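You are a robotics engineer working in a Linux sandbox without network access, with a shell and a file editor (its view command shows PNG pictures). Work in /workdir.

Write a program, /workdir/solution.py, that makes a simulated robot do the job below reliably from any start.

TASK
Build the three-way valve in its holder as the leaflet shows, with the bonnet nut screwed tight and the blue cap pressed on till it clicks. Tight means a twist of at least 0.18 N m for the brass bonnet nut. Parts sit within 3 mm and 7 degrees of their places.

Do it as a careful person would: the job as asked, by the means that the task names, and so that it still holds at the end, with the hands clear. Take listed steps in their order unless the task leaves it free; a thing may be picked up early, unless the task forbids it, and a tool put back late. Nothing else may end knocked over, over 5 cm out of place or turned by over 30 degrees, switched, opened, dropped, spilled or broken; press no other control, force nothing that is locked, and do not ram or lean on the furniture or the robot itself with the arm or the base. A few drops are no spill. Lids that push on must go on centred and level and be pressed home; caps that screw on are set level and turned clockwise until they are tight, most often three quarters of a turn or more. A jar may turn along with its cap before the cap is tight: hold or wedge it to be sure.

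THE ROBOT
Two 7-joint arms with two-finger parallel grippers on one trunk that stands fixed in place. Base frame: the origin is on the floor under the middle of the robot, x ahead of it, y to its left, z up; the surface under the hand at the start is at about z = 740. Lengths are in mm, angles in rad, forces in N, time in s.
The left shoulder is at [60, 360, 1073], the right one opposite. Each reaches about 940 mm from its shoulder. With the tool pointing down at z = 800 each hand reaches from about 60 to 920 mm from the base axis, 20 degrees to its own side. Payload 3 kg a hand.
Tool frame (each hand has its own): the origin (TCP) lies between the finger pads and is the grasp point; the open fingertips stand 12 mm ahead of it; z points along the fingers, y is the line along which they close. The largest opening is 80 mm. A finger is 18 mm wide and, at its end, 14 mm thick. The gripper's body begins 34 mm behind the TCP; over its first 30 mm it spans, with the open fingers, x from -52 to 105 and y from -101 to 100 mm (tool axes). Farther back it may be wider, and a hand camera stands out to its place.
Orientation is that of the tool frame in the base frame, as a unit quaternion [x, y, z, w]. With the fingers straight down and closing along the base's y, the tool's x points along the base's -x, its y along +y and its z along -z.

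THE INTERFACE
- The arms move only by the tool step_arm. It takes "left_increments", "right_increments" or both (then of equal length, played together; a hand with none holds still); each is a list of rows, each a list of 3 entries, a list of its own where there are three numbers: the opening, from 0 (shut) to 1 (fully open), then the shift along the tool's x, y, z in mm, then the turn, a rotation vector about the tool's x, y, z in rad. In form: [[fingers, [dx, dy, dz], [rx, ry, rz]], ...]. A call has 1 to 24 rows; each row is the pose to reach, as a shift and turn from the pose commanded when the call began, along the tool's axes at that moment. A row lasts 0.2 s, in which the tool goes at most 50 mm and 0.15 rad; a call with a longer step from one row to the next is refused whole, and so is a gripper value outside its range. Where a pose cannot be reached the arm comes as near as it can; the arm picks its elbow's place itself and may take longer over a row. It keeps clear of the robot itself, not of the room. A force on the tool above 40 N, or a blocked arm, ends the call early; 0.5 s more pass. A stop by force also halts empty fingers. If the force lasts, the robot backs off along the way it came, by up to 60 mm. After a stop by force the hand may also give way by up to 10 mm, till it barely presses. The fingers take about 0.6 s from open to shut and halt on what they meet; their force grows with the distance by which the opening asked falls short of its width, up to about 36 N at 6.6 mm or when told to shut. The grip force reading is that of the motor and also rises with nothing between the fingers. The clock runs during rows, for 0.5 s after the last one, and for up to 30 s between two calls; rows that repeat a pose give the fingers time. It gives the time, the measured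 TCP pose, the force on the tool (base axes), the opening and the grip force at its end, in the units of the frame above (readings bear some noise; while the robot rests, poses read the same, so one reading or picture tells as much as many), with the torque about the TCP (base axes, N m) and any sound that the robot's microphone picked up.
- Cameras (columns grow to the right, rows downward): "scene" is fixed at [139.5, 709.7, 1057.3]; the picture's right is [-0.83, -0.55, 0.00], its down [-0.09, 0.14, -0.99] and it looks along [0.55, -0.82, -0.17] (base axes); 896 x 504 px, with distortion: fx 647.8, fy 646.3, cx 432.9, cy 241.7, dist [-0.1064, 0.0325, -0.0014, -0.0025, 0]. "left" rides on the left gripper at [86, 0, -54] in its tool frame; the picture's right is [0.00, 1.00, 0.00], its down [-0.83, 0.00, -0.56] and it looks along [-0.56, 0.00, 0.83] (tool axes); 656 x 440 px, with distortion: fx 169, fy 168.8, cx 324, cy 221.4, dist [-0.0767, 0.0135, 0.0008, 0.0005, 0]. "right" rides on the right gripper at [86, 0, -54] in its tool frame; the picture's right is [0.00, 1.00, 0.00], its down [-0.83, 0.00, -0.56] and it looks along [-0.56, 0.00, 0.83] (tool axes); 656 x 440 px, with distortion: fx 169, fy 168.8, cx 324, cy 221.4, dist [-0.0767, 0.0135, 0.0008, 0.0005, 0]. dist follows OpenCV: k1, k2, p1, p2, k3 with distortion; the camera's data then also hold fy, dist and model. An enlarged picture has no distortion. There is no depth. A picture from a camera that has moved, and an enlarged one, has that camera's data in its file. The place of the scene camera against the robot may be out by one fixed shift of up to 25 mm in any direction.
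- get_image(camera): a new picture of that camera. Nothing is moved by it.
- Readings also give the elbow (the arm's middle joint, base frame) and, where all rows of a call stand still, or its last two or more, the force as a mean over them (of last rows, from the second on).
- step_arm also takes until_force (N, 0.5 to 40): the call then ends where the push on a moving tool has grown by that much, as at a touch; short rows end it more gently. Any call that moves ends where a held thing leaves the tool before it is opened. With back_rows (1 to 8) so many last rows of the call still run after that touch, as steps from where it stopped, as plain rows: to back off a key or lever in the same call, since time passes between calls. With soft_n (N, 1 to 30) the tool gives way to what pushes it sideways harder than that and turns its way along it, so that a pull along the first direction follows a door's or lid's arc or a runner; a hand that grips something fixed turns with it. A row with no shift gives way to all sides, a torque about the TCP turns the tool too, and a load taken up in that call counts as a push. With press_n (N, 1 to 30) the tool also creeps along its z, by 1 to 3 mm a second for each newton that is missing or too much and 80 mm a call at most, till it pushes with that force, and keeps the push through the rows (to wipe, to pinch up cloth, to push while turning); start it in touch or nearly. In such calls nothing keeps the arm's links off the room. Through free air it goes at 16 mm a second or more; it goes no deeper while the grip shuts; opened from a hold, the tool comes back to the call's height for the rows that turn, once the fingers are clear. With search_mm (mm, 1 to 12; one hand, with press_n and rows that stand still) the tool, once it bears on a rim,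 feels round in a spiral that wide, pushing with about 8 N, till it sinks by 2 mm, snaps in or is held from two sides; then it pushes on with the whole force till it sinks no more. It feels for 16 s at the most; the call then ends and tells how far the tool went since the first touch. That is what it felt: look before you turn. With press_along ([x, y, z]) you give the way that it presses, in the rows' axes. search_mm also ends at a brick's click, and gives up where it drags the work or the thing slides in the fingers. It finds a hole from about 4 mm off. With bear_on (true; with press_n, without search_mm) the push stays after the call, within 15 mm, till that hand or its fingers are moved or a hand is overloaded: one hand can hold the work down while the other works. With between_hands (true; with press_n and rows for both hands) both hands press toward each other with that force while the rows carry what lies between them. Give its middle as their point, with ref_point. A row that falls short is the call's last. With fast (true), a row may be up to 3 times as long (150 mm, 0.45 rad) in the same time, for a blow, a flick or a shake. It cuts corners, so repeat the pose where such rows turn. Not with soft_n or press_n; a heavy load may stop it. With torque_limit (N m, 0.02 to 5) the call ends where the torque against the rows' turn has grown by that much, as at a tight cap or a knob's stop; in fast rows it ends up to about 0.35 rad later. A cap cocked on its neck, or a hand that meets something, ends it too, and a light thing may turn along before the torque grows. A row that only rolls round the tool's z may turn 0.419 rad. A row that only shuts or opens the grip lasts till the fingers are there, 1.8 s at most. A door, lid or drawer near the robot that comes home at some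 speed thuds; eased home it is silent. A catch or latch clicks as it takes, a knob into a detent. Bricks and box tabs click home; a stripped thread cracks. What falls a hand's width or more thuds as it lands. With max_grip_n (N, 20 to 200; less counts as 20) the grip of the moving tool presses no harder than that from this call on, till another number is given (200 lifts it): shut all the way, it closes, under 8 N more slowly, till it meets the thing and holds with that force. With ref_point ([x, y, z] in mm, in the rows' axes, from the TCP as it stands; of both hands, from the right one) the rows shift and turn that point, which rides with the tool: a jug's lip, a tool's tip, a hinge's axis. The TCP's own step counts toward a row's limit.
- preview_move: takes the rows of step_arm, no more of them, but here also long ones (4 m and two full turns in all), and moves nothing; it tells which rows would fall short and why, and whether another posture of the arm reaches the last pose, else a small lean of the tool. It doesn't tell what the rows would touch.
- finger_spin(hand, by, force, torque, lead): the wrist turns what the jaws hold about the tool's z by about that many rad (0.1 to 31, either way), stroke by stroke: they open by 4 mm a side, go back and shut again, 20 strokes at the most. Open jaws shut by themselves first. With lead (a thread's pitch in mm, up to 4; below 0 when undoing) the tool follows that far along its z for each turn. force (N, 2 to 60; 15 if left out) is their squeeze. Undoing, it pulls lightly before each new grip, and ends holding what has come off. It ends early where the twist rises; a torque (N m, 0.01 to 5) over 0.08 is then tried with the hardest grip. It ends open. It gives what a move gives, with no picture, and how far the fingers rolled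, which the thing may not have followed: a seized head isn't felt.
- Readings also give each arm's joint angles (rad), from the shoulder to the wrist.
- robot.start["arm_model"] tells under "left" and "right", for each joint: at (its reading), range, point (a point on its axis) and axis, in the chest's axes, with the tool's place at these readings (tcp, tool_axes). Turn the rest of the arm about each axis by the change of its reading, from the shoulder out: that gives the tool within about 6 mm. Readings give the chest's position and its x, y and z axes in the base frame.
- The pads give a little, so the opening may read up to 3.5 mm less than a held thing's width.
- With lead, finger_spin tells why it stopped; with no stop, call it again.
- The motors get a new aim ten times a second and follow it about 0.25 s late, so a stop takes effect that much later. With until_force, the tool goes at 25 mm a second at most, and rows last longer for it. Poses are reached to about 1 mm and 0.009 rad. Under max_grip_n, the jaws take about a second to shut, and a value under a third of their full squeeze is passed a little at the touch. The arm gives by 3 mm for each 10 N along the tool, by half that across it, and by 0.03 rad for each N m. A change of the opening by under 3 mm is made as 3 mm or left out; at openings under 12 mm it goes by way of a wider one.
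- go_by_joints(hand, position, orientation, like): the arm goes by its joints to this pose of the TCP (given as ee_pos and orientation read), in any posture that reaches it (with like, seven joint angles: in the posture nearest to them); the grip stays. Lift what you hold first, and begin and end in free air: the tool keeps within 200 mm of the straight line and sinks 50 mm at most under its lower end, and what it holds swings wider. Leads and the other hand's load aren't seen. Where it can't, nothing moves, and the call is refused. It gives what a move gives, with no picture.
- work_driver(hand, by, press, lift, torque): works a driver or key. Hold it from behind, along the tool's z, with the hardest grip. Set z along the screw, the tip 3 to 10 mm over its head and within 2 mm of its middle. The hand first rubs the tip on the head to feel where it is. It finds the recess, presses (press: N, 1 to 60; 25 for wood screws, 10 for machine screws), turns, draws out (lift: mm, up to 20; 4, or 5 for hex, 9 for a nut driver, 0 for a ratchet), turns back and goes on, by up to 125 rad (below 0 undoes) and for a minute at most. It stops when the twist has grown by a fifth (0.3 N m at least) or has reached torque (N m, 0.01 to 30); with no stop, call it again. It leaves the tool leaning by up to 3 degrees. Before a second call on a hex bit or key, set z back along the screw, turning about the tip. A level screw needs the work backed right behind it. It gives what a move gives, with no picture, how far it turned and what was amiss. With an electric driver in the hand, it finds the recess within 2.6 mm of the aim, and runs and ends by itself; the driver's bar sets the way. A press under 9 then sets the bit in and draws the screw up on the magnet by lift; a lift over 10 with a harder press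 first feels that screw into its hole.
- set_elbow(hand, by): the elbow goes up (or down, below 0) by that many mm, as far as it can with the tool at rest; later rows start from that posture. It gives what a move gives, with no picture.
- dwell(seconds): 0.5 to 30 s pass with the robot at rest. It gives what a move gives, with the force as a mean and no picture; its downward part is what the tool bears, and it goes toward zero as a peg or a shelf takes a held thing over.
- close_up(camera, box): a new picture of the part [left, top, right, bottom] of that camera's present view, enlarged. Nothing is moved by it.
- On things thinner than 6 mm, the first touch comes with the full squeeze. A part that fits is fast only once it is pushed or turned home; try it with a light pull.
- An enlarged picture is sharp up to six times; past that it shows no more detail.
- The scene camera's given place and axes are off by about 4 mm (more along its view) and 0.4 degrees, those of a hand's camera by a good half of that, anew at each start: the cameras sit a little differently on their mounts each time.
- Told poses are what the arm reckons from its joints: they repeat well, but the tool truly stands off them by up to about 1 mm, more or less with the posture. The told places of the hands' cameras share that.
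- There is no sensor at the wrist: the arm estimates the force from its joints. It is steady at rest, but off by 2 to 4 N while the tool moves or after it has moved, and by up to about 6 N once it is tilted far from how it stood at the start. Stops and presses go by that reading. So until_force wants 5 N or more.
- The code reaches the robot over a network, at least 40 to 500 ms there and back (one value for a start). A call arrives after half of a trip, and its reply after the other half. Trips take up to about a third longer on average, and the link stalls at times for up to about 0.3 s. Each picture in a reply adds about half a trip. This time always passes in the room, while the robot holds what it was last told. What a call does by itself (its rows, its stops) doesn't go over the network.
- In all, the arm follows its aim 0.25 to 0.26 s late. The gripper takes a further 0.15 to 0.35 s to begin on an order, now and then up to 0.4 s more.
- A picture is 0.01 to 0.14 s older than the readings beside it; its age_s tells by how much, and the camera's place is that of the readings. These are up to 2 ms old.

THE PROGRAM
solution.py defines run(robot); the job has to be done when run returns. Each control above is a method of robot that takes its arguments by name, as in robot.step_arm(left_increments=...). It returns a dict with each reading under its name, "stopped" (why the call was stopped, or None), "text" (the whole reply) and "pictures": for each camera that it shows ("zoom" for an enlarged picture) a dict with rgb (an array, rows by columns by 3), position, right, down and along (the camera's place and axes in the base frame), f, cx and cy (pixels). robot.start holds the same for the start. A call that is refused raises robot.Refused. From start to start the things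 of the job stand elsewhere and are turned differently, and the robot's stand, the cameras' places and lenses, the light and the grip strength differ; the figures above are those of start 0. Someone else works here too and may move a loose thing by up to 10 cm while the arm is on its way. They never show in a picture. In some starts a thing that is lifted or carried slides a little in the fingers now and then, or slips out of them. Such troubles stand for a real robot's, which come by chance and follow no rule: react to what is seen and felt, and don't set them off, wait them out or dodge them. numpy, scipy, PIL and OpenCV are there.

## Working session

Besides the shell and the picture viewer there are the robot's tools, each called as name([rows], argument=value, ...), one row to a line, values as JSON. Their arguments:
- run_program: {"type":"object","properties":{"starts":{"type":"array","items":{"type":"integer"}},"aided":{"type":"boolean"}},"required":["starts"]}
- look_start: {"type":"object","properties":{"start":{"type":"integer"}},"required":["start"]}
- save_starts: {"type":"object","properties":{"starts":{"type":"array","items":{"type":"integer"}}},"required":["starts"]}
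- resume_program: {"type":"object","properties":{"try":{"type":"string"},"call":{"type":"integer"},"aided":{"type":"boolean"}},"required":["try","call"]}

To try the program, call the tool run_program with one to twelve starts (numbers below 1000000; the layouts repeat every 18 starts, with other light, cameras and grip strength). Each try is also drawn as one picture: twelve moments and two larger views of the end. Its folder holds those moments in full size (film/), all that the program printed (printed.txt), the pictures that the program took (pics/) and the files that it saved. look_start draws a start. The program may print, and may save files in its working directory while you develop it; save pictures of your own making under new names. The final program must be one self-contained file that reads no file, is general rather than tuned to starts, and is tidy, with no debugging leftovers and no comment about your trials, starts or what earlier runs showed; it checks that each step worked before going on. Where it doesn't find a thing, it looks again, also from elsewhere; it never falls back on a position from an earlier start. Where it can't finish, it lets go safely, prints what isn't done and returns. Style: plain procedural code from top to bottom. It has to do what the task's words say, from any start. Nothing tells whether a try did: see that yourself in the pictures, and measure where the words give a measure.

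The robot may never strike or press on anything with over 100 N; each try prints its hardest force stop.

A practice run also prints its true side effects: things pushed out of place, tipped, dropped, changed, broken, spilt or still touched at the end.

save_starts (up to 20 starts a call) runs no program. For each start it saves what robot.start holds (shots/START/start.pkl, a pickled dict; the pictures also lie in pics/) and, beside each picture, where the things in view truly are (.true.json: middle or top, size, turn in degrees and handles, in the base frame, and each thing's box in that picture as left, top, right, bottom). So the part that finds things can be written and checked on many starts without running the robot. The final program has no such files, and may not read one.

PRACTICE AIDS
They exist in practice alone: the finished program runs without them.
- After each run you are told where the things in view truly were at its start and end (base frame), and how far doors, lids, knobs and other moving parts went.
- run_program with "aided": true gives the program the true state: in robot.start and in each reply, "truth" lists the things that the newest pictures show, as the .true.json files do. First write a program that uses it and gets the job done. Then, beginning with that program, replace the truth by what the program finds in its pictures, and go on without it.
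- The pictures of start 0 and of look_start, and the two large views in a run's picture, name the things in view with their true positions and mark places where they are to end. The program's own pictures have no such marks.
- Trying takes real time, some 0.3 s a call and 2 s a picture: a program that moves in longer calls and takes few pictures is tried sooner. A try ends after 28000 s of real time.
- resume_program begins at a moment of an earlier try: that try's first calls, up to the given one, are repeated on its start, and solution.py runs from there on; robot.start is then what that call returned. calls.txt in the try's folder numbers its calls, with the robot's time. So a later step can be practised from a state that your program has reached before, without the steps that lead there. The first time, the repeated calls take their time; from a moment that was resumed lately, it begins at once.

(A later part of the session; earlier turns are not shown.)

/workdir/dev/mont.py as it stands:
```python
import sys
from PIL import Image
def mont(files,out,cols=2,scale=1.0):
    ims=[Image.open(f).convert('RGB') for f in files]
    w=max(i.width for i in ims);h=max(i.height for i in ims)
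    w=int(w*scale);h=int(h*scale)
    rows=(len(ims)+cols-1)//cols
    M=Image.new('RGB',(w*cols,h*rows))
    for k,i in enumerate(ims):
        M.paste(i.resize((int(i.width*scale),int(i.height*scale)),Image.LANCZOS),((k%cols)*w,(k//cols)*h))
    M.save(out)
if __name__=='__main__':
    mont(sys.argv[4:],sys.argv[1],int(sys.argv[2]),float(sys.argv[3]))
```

View /tmp/a.png

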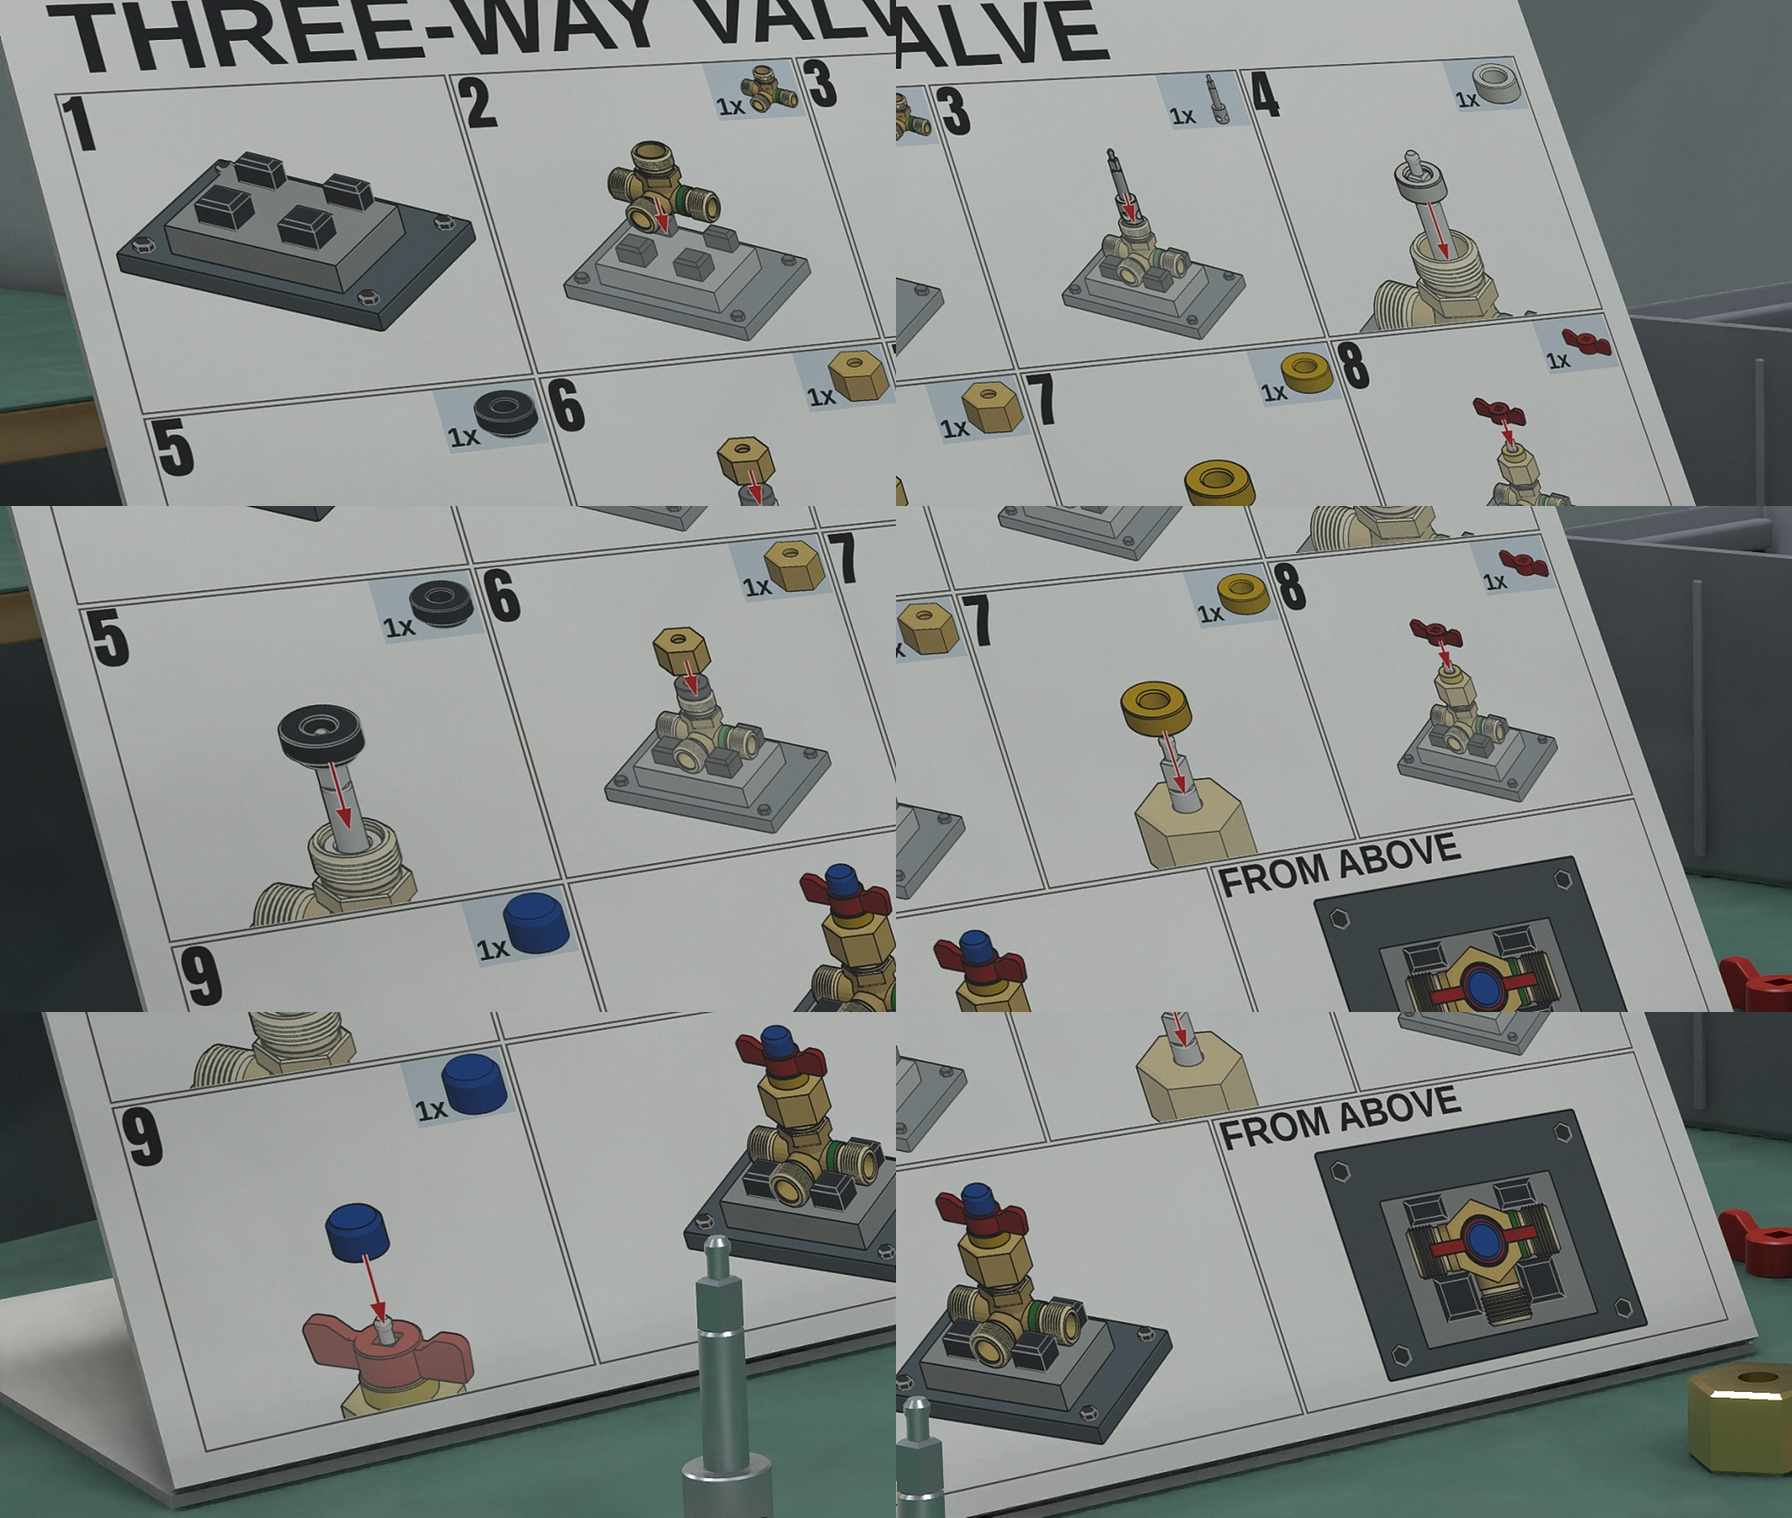

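View /tmp/b.png

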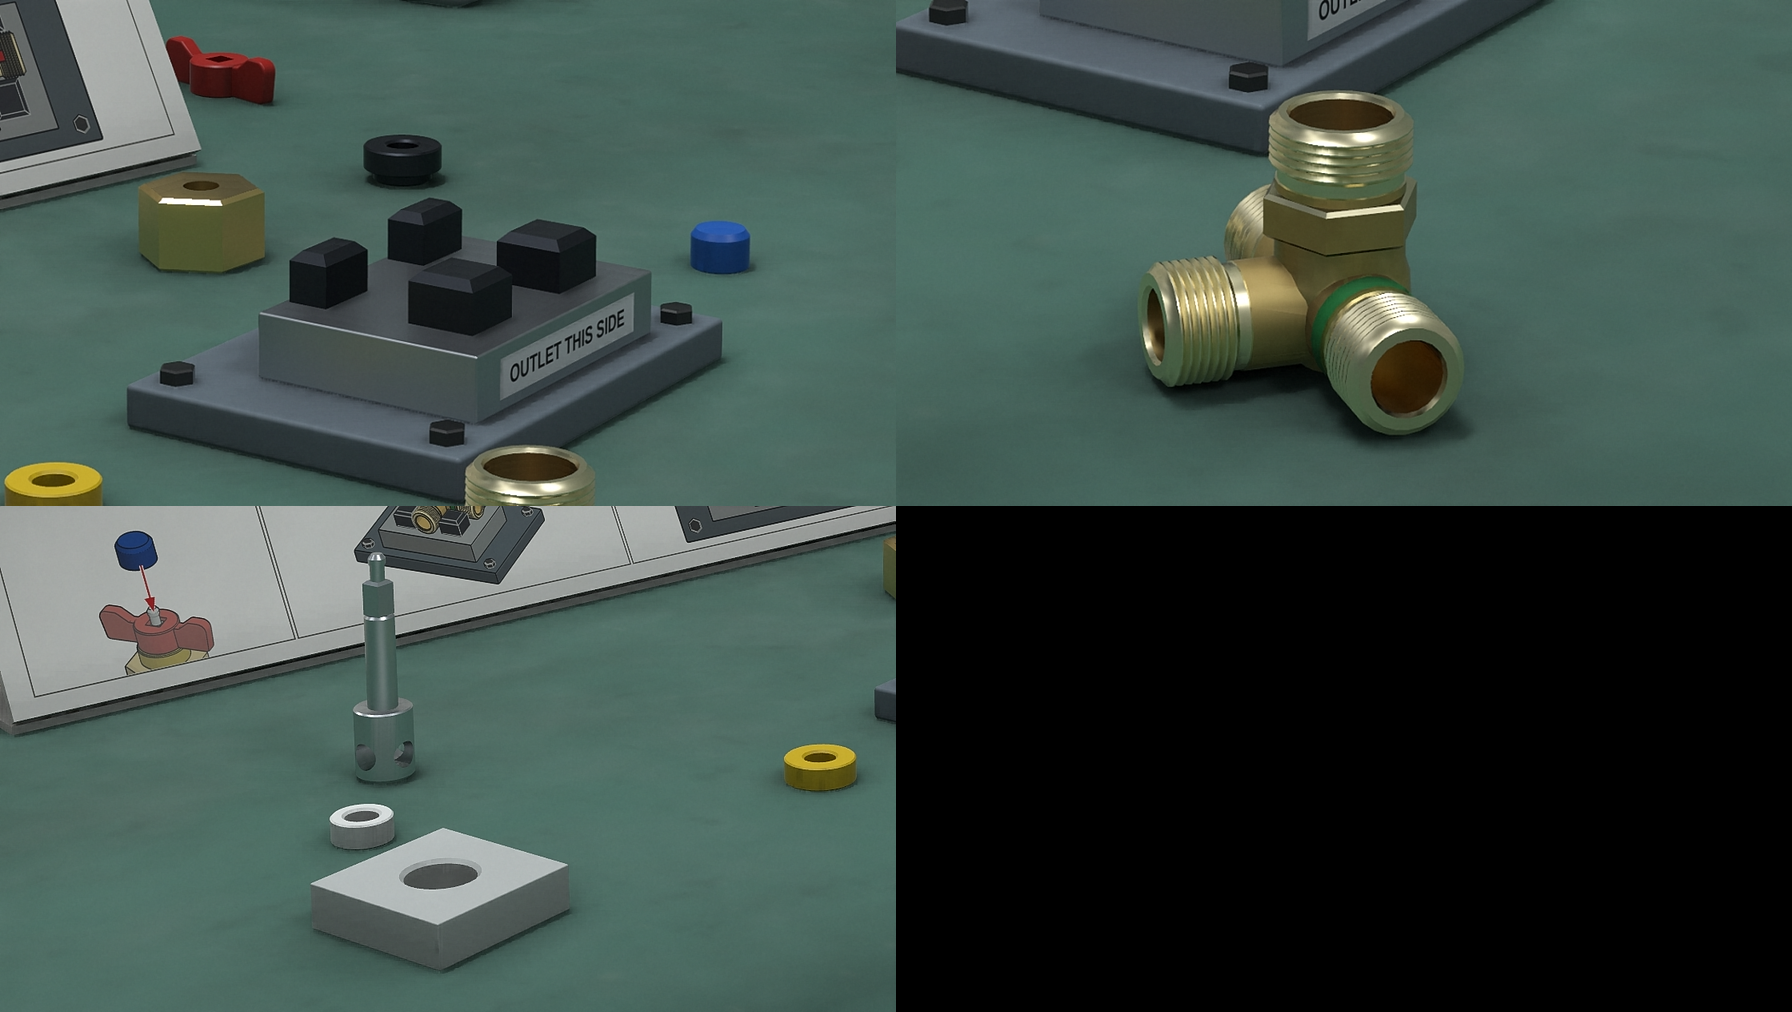

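```bash
cd /workdir; python3 - <<'EOF'
import json,pickle,numpy as np
for s in range(18):
    T={}
    for c in ['scene','left','right']:
        for t in json.load(open(f'shots/{s}/pics/000_{c}.true.json'))['things']: T[t['name']]=t
    d=pickle.load(open(f'shots/{s}/start.pkl','rb'))
    print(s,d['left_ee_pos'],d['right_ee_pos'],d['chest position'],d['pictures']['scene']['position'], d['pictures']['left']['f'])
    for n,t in T.items(): print('    ',n,t['centre'],t['size'],t['yaw'],t['tilt'],t['foot_top_z'])
print(d['pictures']['left'].keys())
EOF
python3 dev/mont.py /tmp/a.png 3 0.7 shots/{0,1,2,3,4,5,6,7,8}/pics/000_scene.png; python3 dev/mont.py /tmp/b.png 3 0.7 shots/{9,10,11,12,13,14,15,16,17}/pics/000_scene.png
```

```text
0 [640.6, 257.3, 1092.8] [510.2, -257.1, 994.7] [0.0, -0.1, 1072.9] [ 139.5  709.7 1057.3] 169.0
     green-marked valve body [534.0, 86.0, 765.0] [76.0, 52.0, 51.0] 141.0 0 [740.0, 791.0]
     steel valve stem [804.0, 126.0, 778.0] [19.0, 19.0, 76.0] -88.0 0 [740.0, 816.0]
     white packing ring [766.0, 170.0, 744.0] [19.0, 19.0, 8.0] 7.0 0 [740.0, 748.0]
     black steel gland [775.0, -259.0, 746.0] [26.0, 26.0, 12.0] -145.0 0 [740.0, 752.0]
     yellow dust ring [680.0, 48.0, 744.0] [24.0, 24.0, 8.0] -59.0 0 [740.0, 748.0]
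     red wing handle [896.0, -324.0, 748.0] [57.0, 21.0, 16.0] 165.0 0 [740.0, 756.0]
     brass bonnet nut [778.0, -149.0, 751.0] [34.0, 39.0, 23.0] 55.0 0 [740.0, 763.0]
     blue stem cap [641.0, -229.0, 746.0] [18.0, 18.0, 12.0] 50.0 0 [740.0, 752.0]
     plug stand [700.0, 200.0, 747.0] [52.0, 52.0, 14.0] -90.0 0 [740.0, 754.0]
1 [610.9, 246.2, 1071.6] [562.0, -184.7, 996.0] [0.1, 0.1, 1073.2] [ 513.2  -10.1 1750.6] 169.0
     green-marked valve body [621.0, 152.0, 765.0] [76.0, 52.0, 51.0] -5.0 0 [740.0, 791.0]
     steel valve stem [773.0, 116.0, 778.0] [19.0, 19.0, 76.0] -98.0 0 [740.0, 816.0]
     white packing ring [519.0, 194.0, 744.0] [19.0, 19.0, 8.0] -170.0 0 [740.0, 748.0]
     black steel gland [814.0, -18.0, 746.0] [26.0, 26.0, 12.0] 107.0 0 [740.0, 752.0]
     yellow dust ring [630.0, -131.0, 744.0] [24.0, 24.0, 8.0] -107.0 0 [740.0, 748.0]
     red wing handle [725.0, -264.0, 748.0] [57.0, 21.0, 16.0] -78.0 0 [740.0, 756.0]
     brass bonnet nut [623.0, -57.0, 751.0] [34.0, 39.0, 23.0] -157.0 0 [740.0, 763.0]
     blue stem cap [730.0, 143.0, 746.0] [18.0, 18.0, 12.0] 143.0 0 [740.0, 752.0]
     plug stand [750.0, 300.0, 747.0] [52.0, 52.0, 14.0] -90.0 0 [740.0, 754.0]
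2 [566.1, 135.7, 1078.5] [487.4, -252.0, 1086.8] [0.0, -0.1, 1073.0] [ 278.   233.  2105.8] 169.0
     green-marked valve body [447.0, 78.0, 765.0] [76.0, 52.0, 51.0] -9.0 0 [740.0, 791.0]
     steel valve stem [656.0, 248.0, 778.0] [19.0, 19.0, 76.0] -96.0 0 [740.0, 816.0]
     white packing ring [713.0, 95.0, 744.0] [19.0, 19.0, 8.0] 50.0 0 [740.0, 748.0]
     black steel gland [744.0, 238.0, 746.0] [26.0, 26.0, 12.0] 11.0 0 [740.0, 752.0]
     yellow dust ring [642.0, -104.0, 744.0] [24.0, 24.0, 8.0] -165.0 0 [740.0, 748.0]
     red wing handle [521.0, -218.0, 748.0] [57.0, 21.0, 16.0] -68.0 0 [740.0, 756.0]
     brass bonnet nut [329.0, -198.0, 751.0] [34.0, 39.0, 23.0] -16.0 0 [740.0, 763.0]
     blue stem cap [405.0, -384.0, 746.0] [18.0, 18.0, 12.0] -117.0 0 [740.0, 752.0]
     plug stand [600.0, 200.0, 747.0] [52.0, 52.0, 14.0] -90.0 0 [740.0, 754.0]
3 [559.4, 132.6, 1092.8] [567.8, -289.4, 1070.4] [-0.0, 0.1, 1073.0] [ 122.1 -654.5 1365.9] 169.0
     green-marked valve body [530.0, -2.0, 765.0] [76.0, 52.0, 51.0] -105.0 0 [740.0, 791.0]
     steel valve stem [799.0, 53.0, 778.0] [19.0, 19.0, 76.0] 4.0 0 [740.0, 816.0]
     white packing ring [774.0, -1.0, 744.0] [19.0, 19.0, 8.0] 164.0 0 [740.0, 748.0]
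     black steel gland [612.0, 2.0, 746.0] [26.0, 26.0, 12.0] 172.0 0 [740.0, 752.0]
     yellow dust ring [597.0, -355.0, 744.0] [24.0, 24.0, 8.0] -137.0 0 [740.0, 748.0]
     red wing handle [730.0, -62.0, 748.0] [57.0, 21.0, 16.0] -16.0 0 [740.0, 756.0]
     brass bonnet nut [826.0, -74.0, 751.0] [34.0, 39.0, 23.0] -110.0 0 [740.0, 763.0]
     blue stem cap [820.0, -226.0, 746.0] [18.0, 18.0, 12.0] -53.0 0 [740.0, 752.0]
     plug stand [700.0, 150.0, 747.0] [52.0, 52.0, 14.0] -90.0 0 [740.0, 754.0]
4 [554.9, 210.2, 1019.7] [501.2, -161.2, 1094.6] [0.0, -0.0, 1073.1] [ 502.1  880.1 1745.3] 169.0
     green-marked valve body [783.0, 343.0, 765.0] [76.0, 52.0, 51.0] -173.0 0 [740.0, 791.0]
     steel valve stem [793.0, 106.0, 778.0] [19.0, 19.0, 76.0] 41.0 0 [740.0, 816.0]
     white packing ring [823.0, -19.0, 744.0] [19.0, 19.0, 8.0] 151.0 0 [740.0, 748.0]
     black steel gland [810.0, -106.0, 746.0] [26.0, 26.0, 12.0] 97.0 0 [740.0, 752.0]
     yellow dust ring [806.0, -226.0, 744.0] [24.0, 24.0, 8.0] 146.0 0 [740.0, 748.0]
     red wing handle [586.0, -261.0, 748.0] [57.0, 21.0, 16.0] -96.0 0 [740.0, 756.0]
     brass bonnet nut [565.0, -91.0, 751.0] [34.0, 39.0, 23.0] -17.0 0 [740.0, 763.0]
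     blue stem cap [722.0, -182.0, 746.0] [18.0, 18.0, 12.0] 91.0 0 [740.0, 752.0]
     plug stand [700.0, 300.0, 747.0] [52.0, 52.0, 14.0] -90.0 0 [740.0, 754.0]
5 [579.7, 174.7, 1063.3] [552.1, -300.3, 1015.6] [-0.1, -0.2, 1073.0] [  78.6 1044.3 1824.9] 169.0
     green-marked valve body [796.0, 10.0, 765.0] [76.0, 52.0, 51.0] 34.0 0 [740.0, 791.0]
     steel valve stem [680.0, 226.0, 778.0] [19.0, 19.0, 76.0] 135.0 0 [740.0, 816.0]
     white packing ring [657.0, -13.0, 744.0] [19.0, 19.0, 8.0] 141.0 0 [740.0, 748.0]
     black steel gland [533.0, -116.0, 746.0] [26.0, 26.0, 12.0] -24.0 0 [740.0, 752.0]
     yellow dust ring [722.0, -268.0, 744.0] [24.0, 24.0, 8.0] 97.0 0 [740.0, 748.0]
     red wing handle [623.0, -299.0, 748.0] [57.0, 21.0, 16.0] 73.0 0 [740.0, 756.0]
     brass bonnet nut [749.0, -135.0, 751.0] [34.0, 39.0, 23.0] -179.0 0 [740.0, 763.0]
     blue stem cap [596.0, -473.0, 746.0] [18.0, 18.0, 12.0] -102.0 0 [740.0, 752.0]
     plug stand [700.0, 150.0, 747.0] [52.0, 52.0, 14.0] -90.0 0 [740.0, 754.0]
6 [616.1, 221.2, 1061.5] [545.8, -244.5, 1034.6] [-0.1, 0.1, 1073.0] [ 242.9   65.6 1741.1] 169.0
     green-marked valve body [414.0, 184.0, 765.0] [76.0, 52.0, 51.0] -85.0 0 [740.0, 791.0]
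     steel valve stem [679.0, 116.0, 778.0] [19.0, 19.0, 76.0] -101.0 0 [740.0, 816.0]
     white packing ring [766.0, 139.0, 744.0] [19.0, 19.0, 8.0] -162.0 0 [740.0, 748.0]
     black steel gland [557.0, 315.0, 746.0] [26.0, 26.0, 12.0] 131.0 0 [740.0, 752.0]
     yellow dust ring [471.0, 29.0, 744.0] [24.0, 24.0, 8.0] -68.0 0 [740.0, 748.0]
     red wing handle [666.0, -154.0, 748.0] [57.0, 21.0, 16.0] 74.0 0 [740.0, 756.0]
     brass bonnet nut [589.0, -214.0, 751.0] [34.0, 39.0, 23.0] 93.0 0 [740.0, 763.0]
     blue stem cap [596.0, -270.0, 746.0] [18.0, 18.0, 12.0] 108.0 0 [740.0, 752.0]
     plug stand [600.0, 200.0, 747.0] [52.0, 52.0, 14.0] -90.0 0 [740.0, 754.0]
     leaflet [900.0, -203.0, 873.0] [420.0, 193.0, 265.0] -106.0 0 [740.0, 1005.0]
7 [481.4, 273.3, 997.4] [516.3, -162.1, 1079.0] [0.1, -0.0, 1073.2] [ 453.3  210.1 1751.4] 169.0
     green-marked valve body [734.0, 22.0, 765.0] [76.0, 52.0, 51.0] -56.0 0 [740.0, 791.0]
     steel valve stem [652.0, 269.0, 778.0] [19.0, 19.0, 76.0] -172.0 0 [740.0, 816.0]
     white packing ring [723.0, 251.0, 744.0] [19.0, 19.0, 8.0] -74.0 0 [740.0, 748.0]
     black steel gland [554.0, 186.0, 746.0] [26.0, 26.0, 12.0] 164.0 0 [740.0, 752.0]
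     yellow dust ring [523.0, -40.0, 744.0] [24.0, 24.0, 8.0] -149.0 0 [740.0, 748.0]
     red wing handle [796.0, -114.0, 748.0] [57.0, 21.0, 16.0] -47.0 0 [740.0, 756.0]
     brass bonnet nut [486.0, 77.0, 751.0] [34.0, 39.0, 23.0] -39.0 0 [740.0, 763.0]
     blue stem cap [687.0, -78.0, 746.0] [18.0, 18.0, 12.0] 168.0 0 [740.0, 752.0]
     plug stand [650.0, 350.0, 747.0] [52.0, 52.0, 14.0] -90.0 0 [740.0, 754.0]
8 [533.7, 192.1, 1095.9] [464.6, -249.0, 1088.6] [-0.1, -0.1, 1073.1] [ 358.2 -528.3 1469.4] 169.0
     green-marked valve body [701.0, -42.0, 765.0] [76.0, 52.0, 51.0] 106.0 0 [740.0, 791.0]
     steel valve stem [396.0, 21.0, 778.0] [19.0, 19.0, 76.0] 78.0 0 [740.0, 816.0]
     white packing ring [654.0, 60.0, 744.0] [19.0, 19.0, 8.0] -171.0 0 [740.0, 748.0]
     black steel gland [541.0, -156.0, 746.0] [26.0, 26.0, 12.0] 150.0 0 [740.0, 752.0]
     yellow dust ring [752.0, 93.0, 744.0] [24.0, 24.0, 8.0] -85.0 0 [740.0, 748.0]
     red wing handle [742.0, -205.0, 748.0] [57.0, 21.0, 16.0] 8.0 0 [740.0, 756.0]
     brass bonnet nut [640.0, -187.0, 751.0] [34.0, 39.0, 23.0] 25.0 0 [740.0, 763.0]
     blue stem cap [445.0, -104.0, 746.0] [18.0, 18.0, 12.0] -19.0 0 [740.0, 752.0]
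     plug stand [600.0, 250.0, 747.0] [52.0, 52.0, 14.0] -90.0 0 [740.0, 754.0]
9 [531.3, 201.5, 1045.1] [548.3, -273.5, 1066.0] [-0.0, -0.0, 1072.8] [ 444.8  650.2 1407.8] 169.0
     green-marked valve body [467.0, -130.0, 765.0] [76.0, 52.0, 51.0] -27.0 0 [740.0, 791.0]
     steel valve stem [840.0, 94.0, 778.0] [19.0, 19.0, 76.0] 49.0 0 [740.0, 816.0]
     white packing ring [783.0, -36.0, 744.0] [19.0, 19.0, 8.0] 90.0 0 [740.0, 748.0]
     black steel gland [819.0, -111.0, 746.0] [26.0, 26.0, 12.0] 8.0 0 [740.0, 752.0]
     yellow dust ring [581.0, -214.0, 744.0] [24.0, 24.0, 8.0] 59.0 0 [740.0, 748.0]
     red wing handle [678.0, -235.0, 748.0] [57.0, 21.0, 16.0] -125.0 0 [740.0, 756.0]
     brass bonnet nut [739.0, 75.0, 751.0] [34.0, 39.0, 23.0] 42.0 0 [740.0, 763.0]
     blue stem cap [835.0, -237.0, 746.0] [18.0, 18.0, 12.0] -44.0 0 [740.0, 752.0]
     plug stand [700.0, 200.0, 747.0] [52.0, 52.0, 14.0] -90.0 0 [740.0, 754.0]
10 [553.0, 155.1, 1038.0] [558.0, -370.9, 1057.7] [0.1, 0.0, 1073.1] [ 272.1 -158.7 1713.9] 169.0
     green-marked valve body [647.0, 150.0, 765.0] [76.0, 52.0, 51.0] 138.0 0 [740.0, 791.0]
     steel valve stem [513.0, 141.0, 778.0] [19.0, 19.0, 76.0] -40.0 0 [740.0, 816.0]
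     white packing ring [523.0, -106.0, 744.0] [19.0, 19.0, 8.0] 32.0 0 [740.0, 748.0]
     black steel gland [521.0, 244.0, 746.0] [26.0, 26.0, 12.0] -53.0 0 [740.0, 752.0]
     yellow dust ring [651.0, -297.0, 744.0] [24.0, 24.0, 8.0] 51.0 0 [740.0, 748.0]
     red wing handle [412.0, -161.0, 748.0] [57.0, 21.0, 16.0] 93.0 0 [740.0, 756.0]
     brass bonnet nut [674.0, -135.0, 751.0] [34.0, 39.0, 23.0] 1.0 0 [740.0, 763.0]
     blue stem cap [597.0, -328.0, 746.0] [18.0, 18.0, 12.0] 63.0 0 [740.0, 752.0]
     plug stand [600.0, 300.0, 747.0] [52.0, 52.0, 14.0] -90.0 0 [740.0, 754.0]
     leaflet [902.0, 60.0, 873.0] [420.0, 193.0, 265.0] -100.0 0 [740.0, 1005.0]
11 [533.9, 265.0, 1037.7] [597.2, -349.2, 1084.8] [0.2, -0.1, 1073.1] [ 381.5  121.2 1724.6] 169.0
     green-marked valve body [730.0, 168.0, 765.0] [76.0, 52.0, 51.0] -22.0 0 [740.0, 791.0]
     steel valve stem [528.0, 138.0, 778.0] [19.0, 19.0, 76.0] 20.0 0 [740.0, 816.0]
     white packing ring [424.0, 37.0, 744.0] [19.0, 19.0, 8.0] 121.0 0 [740.0, 748.0]
     black steel gland [693.0, -35.0, 746.0] [26.0, 26.0, 12.0] 146.0 0 [740.0, 752.0]
     yellow dust ring [744.0, 24.0, 744.0] [24.0, 24.0, 8.0] 169.0 0 [740.0, 748.0]
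     red wing handle [629.0, -183.0, 748.0] [57.0, 21.0, 16.0] -64.0 0 [740.0, 756.0]
     brass bonnet nut [462.0, -313.0, 751.0] [34.0, 39.0, 23.0] 124.0 0 [740.0, 763.0]
     blue stem cap [430.0, -93.0, 746.0] [18.0, 18.0, 12.0] -163.0 0 [740.0, 752.0]
     plug stand [600.0, 250.0, 747.0] [52.0, 52.0, 14.0] -90.0 0 [740.0, 754.0]
12 [590.3, 205.9, 1016.7] [573.6, -285.8, 1017.8] [-0.1, 0.0, 1073.1] [ 457.8  690.3 1410.9] 169.0
     green-marked valve body [705.0, 232.0, 765.0] [76.0, 52.0, 51.0] 136.0 0 [740.0, 791.0]
     steel valve stem [527.0, 188.0, 778.0] [19.0, 19.0, 76.0] 166.0 0 [740.0, 816.0]
     white packing ring [642.0, -9.0, 744.0] [19.0, 19.0, 8.0] -137.0 0 [740.0, 748.0]
     black steel gland [499.0, 119.0, 746.0] [26.0, 26.0, 12.0] 139.0 0 [740.0, 752.0]
     yellow dust ring [606.0, -127.0, 744.0] [24.0, 24.0, 8.0] -180.0 0 [740.0, 748.0]
     red wing handle [580.0, -223.0, 748.0] [57.0, 21.0, 16.0] -68.0 0 [740.0, 756.0]
     brass bonnet nut [361.0, -98.0, 751.0] [34.0, 39.0, 23.0] -177.0 0 [740.0, 763.0]
     blue stem cap [720.0, 103.0, 746.0] [18.0, 18.0, 12.0] 96.0 0 [740.0, 752.0]
     plug stand [600.0, 300.0, 747.0] [52.0, 52.0, 14.0] -90.0 0 [740.0, 754.0]
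     leaflet [886.0, 34.0, 873.0] [420.0, 193.0, 265.0] -96.0 0 [740.0, 1005.0]
13 [629.8, 236.9, 1063.2] [635.0, -260.7, 1033.8] [-0.1, 0.2, 1072.9] [ 344.3   80.1 1723.2] 169.0
     green-marked valve body [746.0, 132.0, 765.0] [76.0, 52.0, 51.0] 37.0 0 [740.0, 791.0]
     steel valve stem [477.0, 121.0, 778.0] [19.0, 19.0, 76.0] -48.0 0 [740.0, 816.0]
     white packing ring [444.0, -52.0, 744.0] [19.0, 19.0, 8.0] -101.0 0 [740.0, 748.0]
     black steel gland [478.0, 326.0, 746.0] [26.0, 26.0, 12.0] 116.0 0 [740.0, 752.0]
     yellow dust ring [625.0, -297.0, 744.0] [24.0, 24.0, 8.0] 126.0 0 [740.0, 748.0]
     red wing handle [465.0, -150.0, 748.0] [57.0, 21.0, 16.0] 166.0 0 [740.0, 756.0]
     brass bonnet nut [749.0, 19.0, 751.0] [34.0, 39.0, 23.0] 7.0 0 [740.0, 763.0]
     blue stem cap [743.0, -61.0, 746.0] [18.0, 18.0, 12.0] 126.0 0 [740.0, 752.0]
     plug stand [650.0, 250.0, 747.0] [52.0, 52.0, 14.0] -90.0 0 [740.0, 754.0]
14 [648.3, 156.5, 1064.3] [445.4, -286.5, 1003.5] [-0.1, 0.0, 1073.0] [ 315.3  860.1 1658.7] 169.0
     green-marked valve body [512.0, -55.0, 765.0] [76.0, 52.0, 51.0] -46.0 0 [740.0, 791.0]
     steel valve stem [518.0, 38.0, 778.0] [19.0, 19.0, 76.0] 96.0 0 [740.0, 816.0]
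     white packing ring [752.0, -39.0, 744.0] [19.0, 19.0, 8.0] 36.0 0 [740.0, 748.0]
     black steel gland [596.0, 102.0, 746.0] [26.0, 26.0, 12.0] -114.0 0 [740.0, 752.0]
     yellow dust ring [860.0, -35.0, 744.0] [24.0, 24.0, 8.0] -99.0 0 [740.0, 748.0]
     red wing handle [681.0, -182.0, 748.0] [57.0, 21.0, 16.0] 15.0 0 [740.0, 756.0]
     brass bonnet nut [741.0, -120.0, 751.0] [34.0, 39.0, 23.0] 152.0 0 [740.0, 763.0]
     blue stem cap [855.0, -130.0, 746.0] [18.0, 18.0, 12.0] -176.0 0 [740.0, 752.0]
     plug stand [700.0, 250.0, 747.0] [52.0, 52.0, 14.0] -90.0 0 [740.0, 754.0]
15 [513.2, 330.0, 1099.4] [644.1, -231.9, 1058.8] [0.2, 0.1, 1072.9] [ 581.2  777.7 1359. ] 169.0
     green-marked valve body [672.0, 211.0, 765.0] [76.0, 52.0, 51.0] -36.0 0 [740.0, 791.0]
     steel valve stem [601.0, 31.0, 778.0] [19.0, 19.0, 76.0] 128.0 0 [740.0, 816.0]
     white packing ring [516.0, 255.0, 744.0] [19.0, 19.0, 8.0] 119.0 0 [740.0, 748.0]
     black steel gland [631.0, -117.0, 746.0] [26.0, 26.0, 12.0] 112.0 0 [740.0, 752.0]
     yellow dust ring [678.0, -238.0, 744.0] [24.0, 24.0, 8.0] -148.0 0 [740.0, 748.0]
     red wing handle [784.0, -109.0, 748.0] [57.0, 21.0, 16.0] -176.0 0 [740.0, 756.0]
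     brass bonnet nut [790.0, 95.0, 751.0] [34.0, 39.0, 23.0] 163.0 0 [740.0, 763.0]
     blue stem cap [723.0, -279.0, 746.0] [18.0, 18.0, 12.0] 170.0 0 [740.0, 752.0]
     plug stand [750.0, 300.0, 747.0] [52.0, 52.0, 14.0] -90.0 0 [740.0, 754.0]
16 [608.6, 189.2, 1049.5] [442.5, -333.2, 1007.0] [-0.2, -0.0, 1072.8] [ 365.9 -132.  1700.7] 169.0
     green-marked valve body [751.0, -192.0, 765.0] [76.0, 52.0, 51.0] 103.0 0 [740.0, 791.0]
     steel valve stem [634.0, 227.0, 778.0] [19.0, 19.0, 76.0] 117.0 0 [740.0, 816.0]
     white packing ring [785.0, 49.0, 744.0] [19.0, 19.0, 8.0] -151.0 0 [740.0, 748.0]
     black steel gland [553.0, -58.0, 746.0] [26.0, 26.0, 12.0] -62.0 0 [740.0, 752.0]
     yellow dust ring [798.0, -385.0, 744.0] [24.0, 24.0, 8.0] 18.0 0 [740.0, 748.0]
     red wing handle [872.0, -155.0, 748.0] [57.0, 21.0, 16.0] 115.0 0 [740.0, 756.0]
     brass bonnet nut [630.0, -150.0, 751.0] [34.0, 39.0, 23.0] 147.0 0 [740.0, 763.0]
     blue stem cap [743.0, 85.0, 746.0] [18.0, 18.0, 12.0] 100.0 0 [740.0, 752.0]
     plug stand [750.0, 250.0, 747.0] [52.0, 52.0, 14.0] -90.0 0 [740.0, 754.0]
17 [664.5, 180.9, 1083.6] [478.0, -219.0, 1068.7] [0.0, 0.0, 1072.9] [ 378.6  632.1 1400.5] 169.0
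     green-marked valve body [736.0, -192.0, 765.0] [76.0, 52.0, 51.0] 180.0 0 [740.0, 791.0]
     steel valve stem [750.0, -32.0, 778.0] [19.0, 19.0, 76.0] 6.0 0 [740.0, 816.0]
     white packing ring [642.0, 165.0, 744.0] [19.0, 19.0, 8.0] -142.0 0 [740.0, 748.0]
     black steel gland [633.0, 270.0, 746.0] [26.0, 26.0, 12.0] 26.0 0 [740.0, 752.0]
     yellow dust ring [816.0, -137.0, 744.0] [24.0, 24.0, 8.0] -37.0 0 [740.0, 748.0]
     red wing handle [837.0, -332.0, 748.0] [57.0, 21.0, 16.0] 61.0 0 [740.0, 756.0]
     brass bonnet nut [697.0, 131.0, 751.0] [34.0, 39.0, 23.0] 136.0 0 [740.0, 763.0]
     blue stem cap [696.0, -303.0, 746.0] [18.0, 18.0, 12.0] -154.0 0 [740.0, 752.0]
     plug stand [700.0, 200.0, 747.0] [52.0, 52.0, 14.0] -90.0 0 [740.0, 754.0]
     leaflet [968.0, 5.0, 873.0] [420.0, 193.0, 265.0] -90.0 0 [740.0, 1005.0]
dict_keys(['position', 'right', 'down', 'along', 'f', 'cx', 'cy', 'fy', 'dist', 'model', 'age_s', 'rgb'])
```

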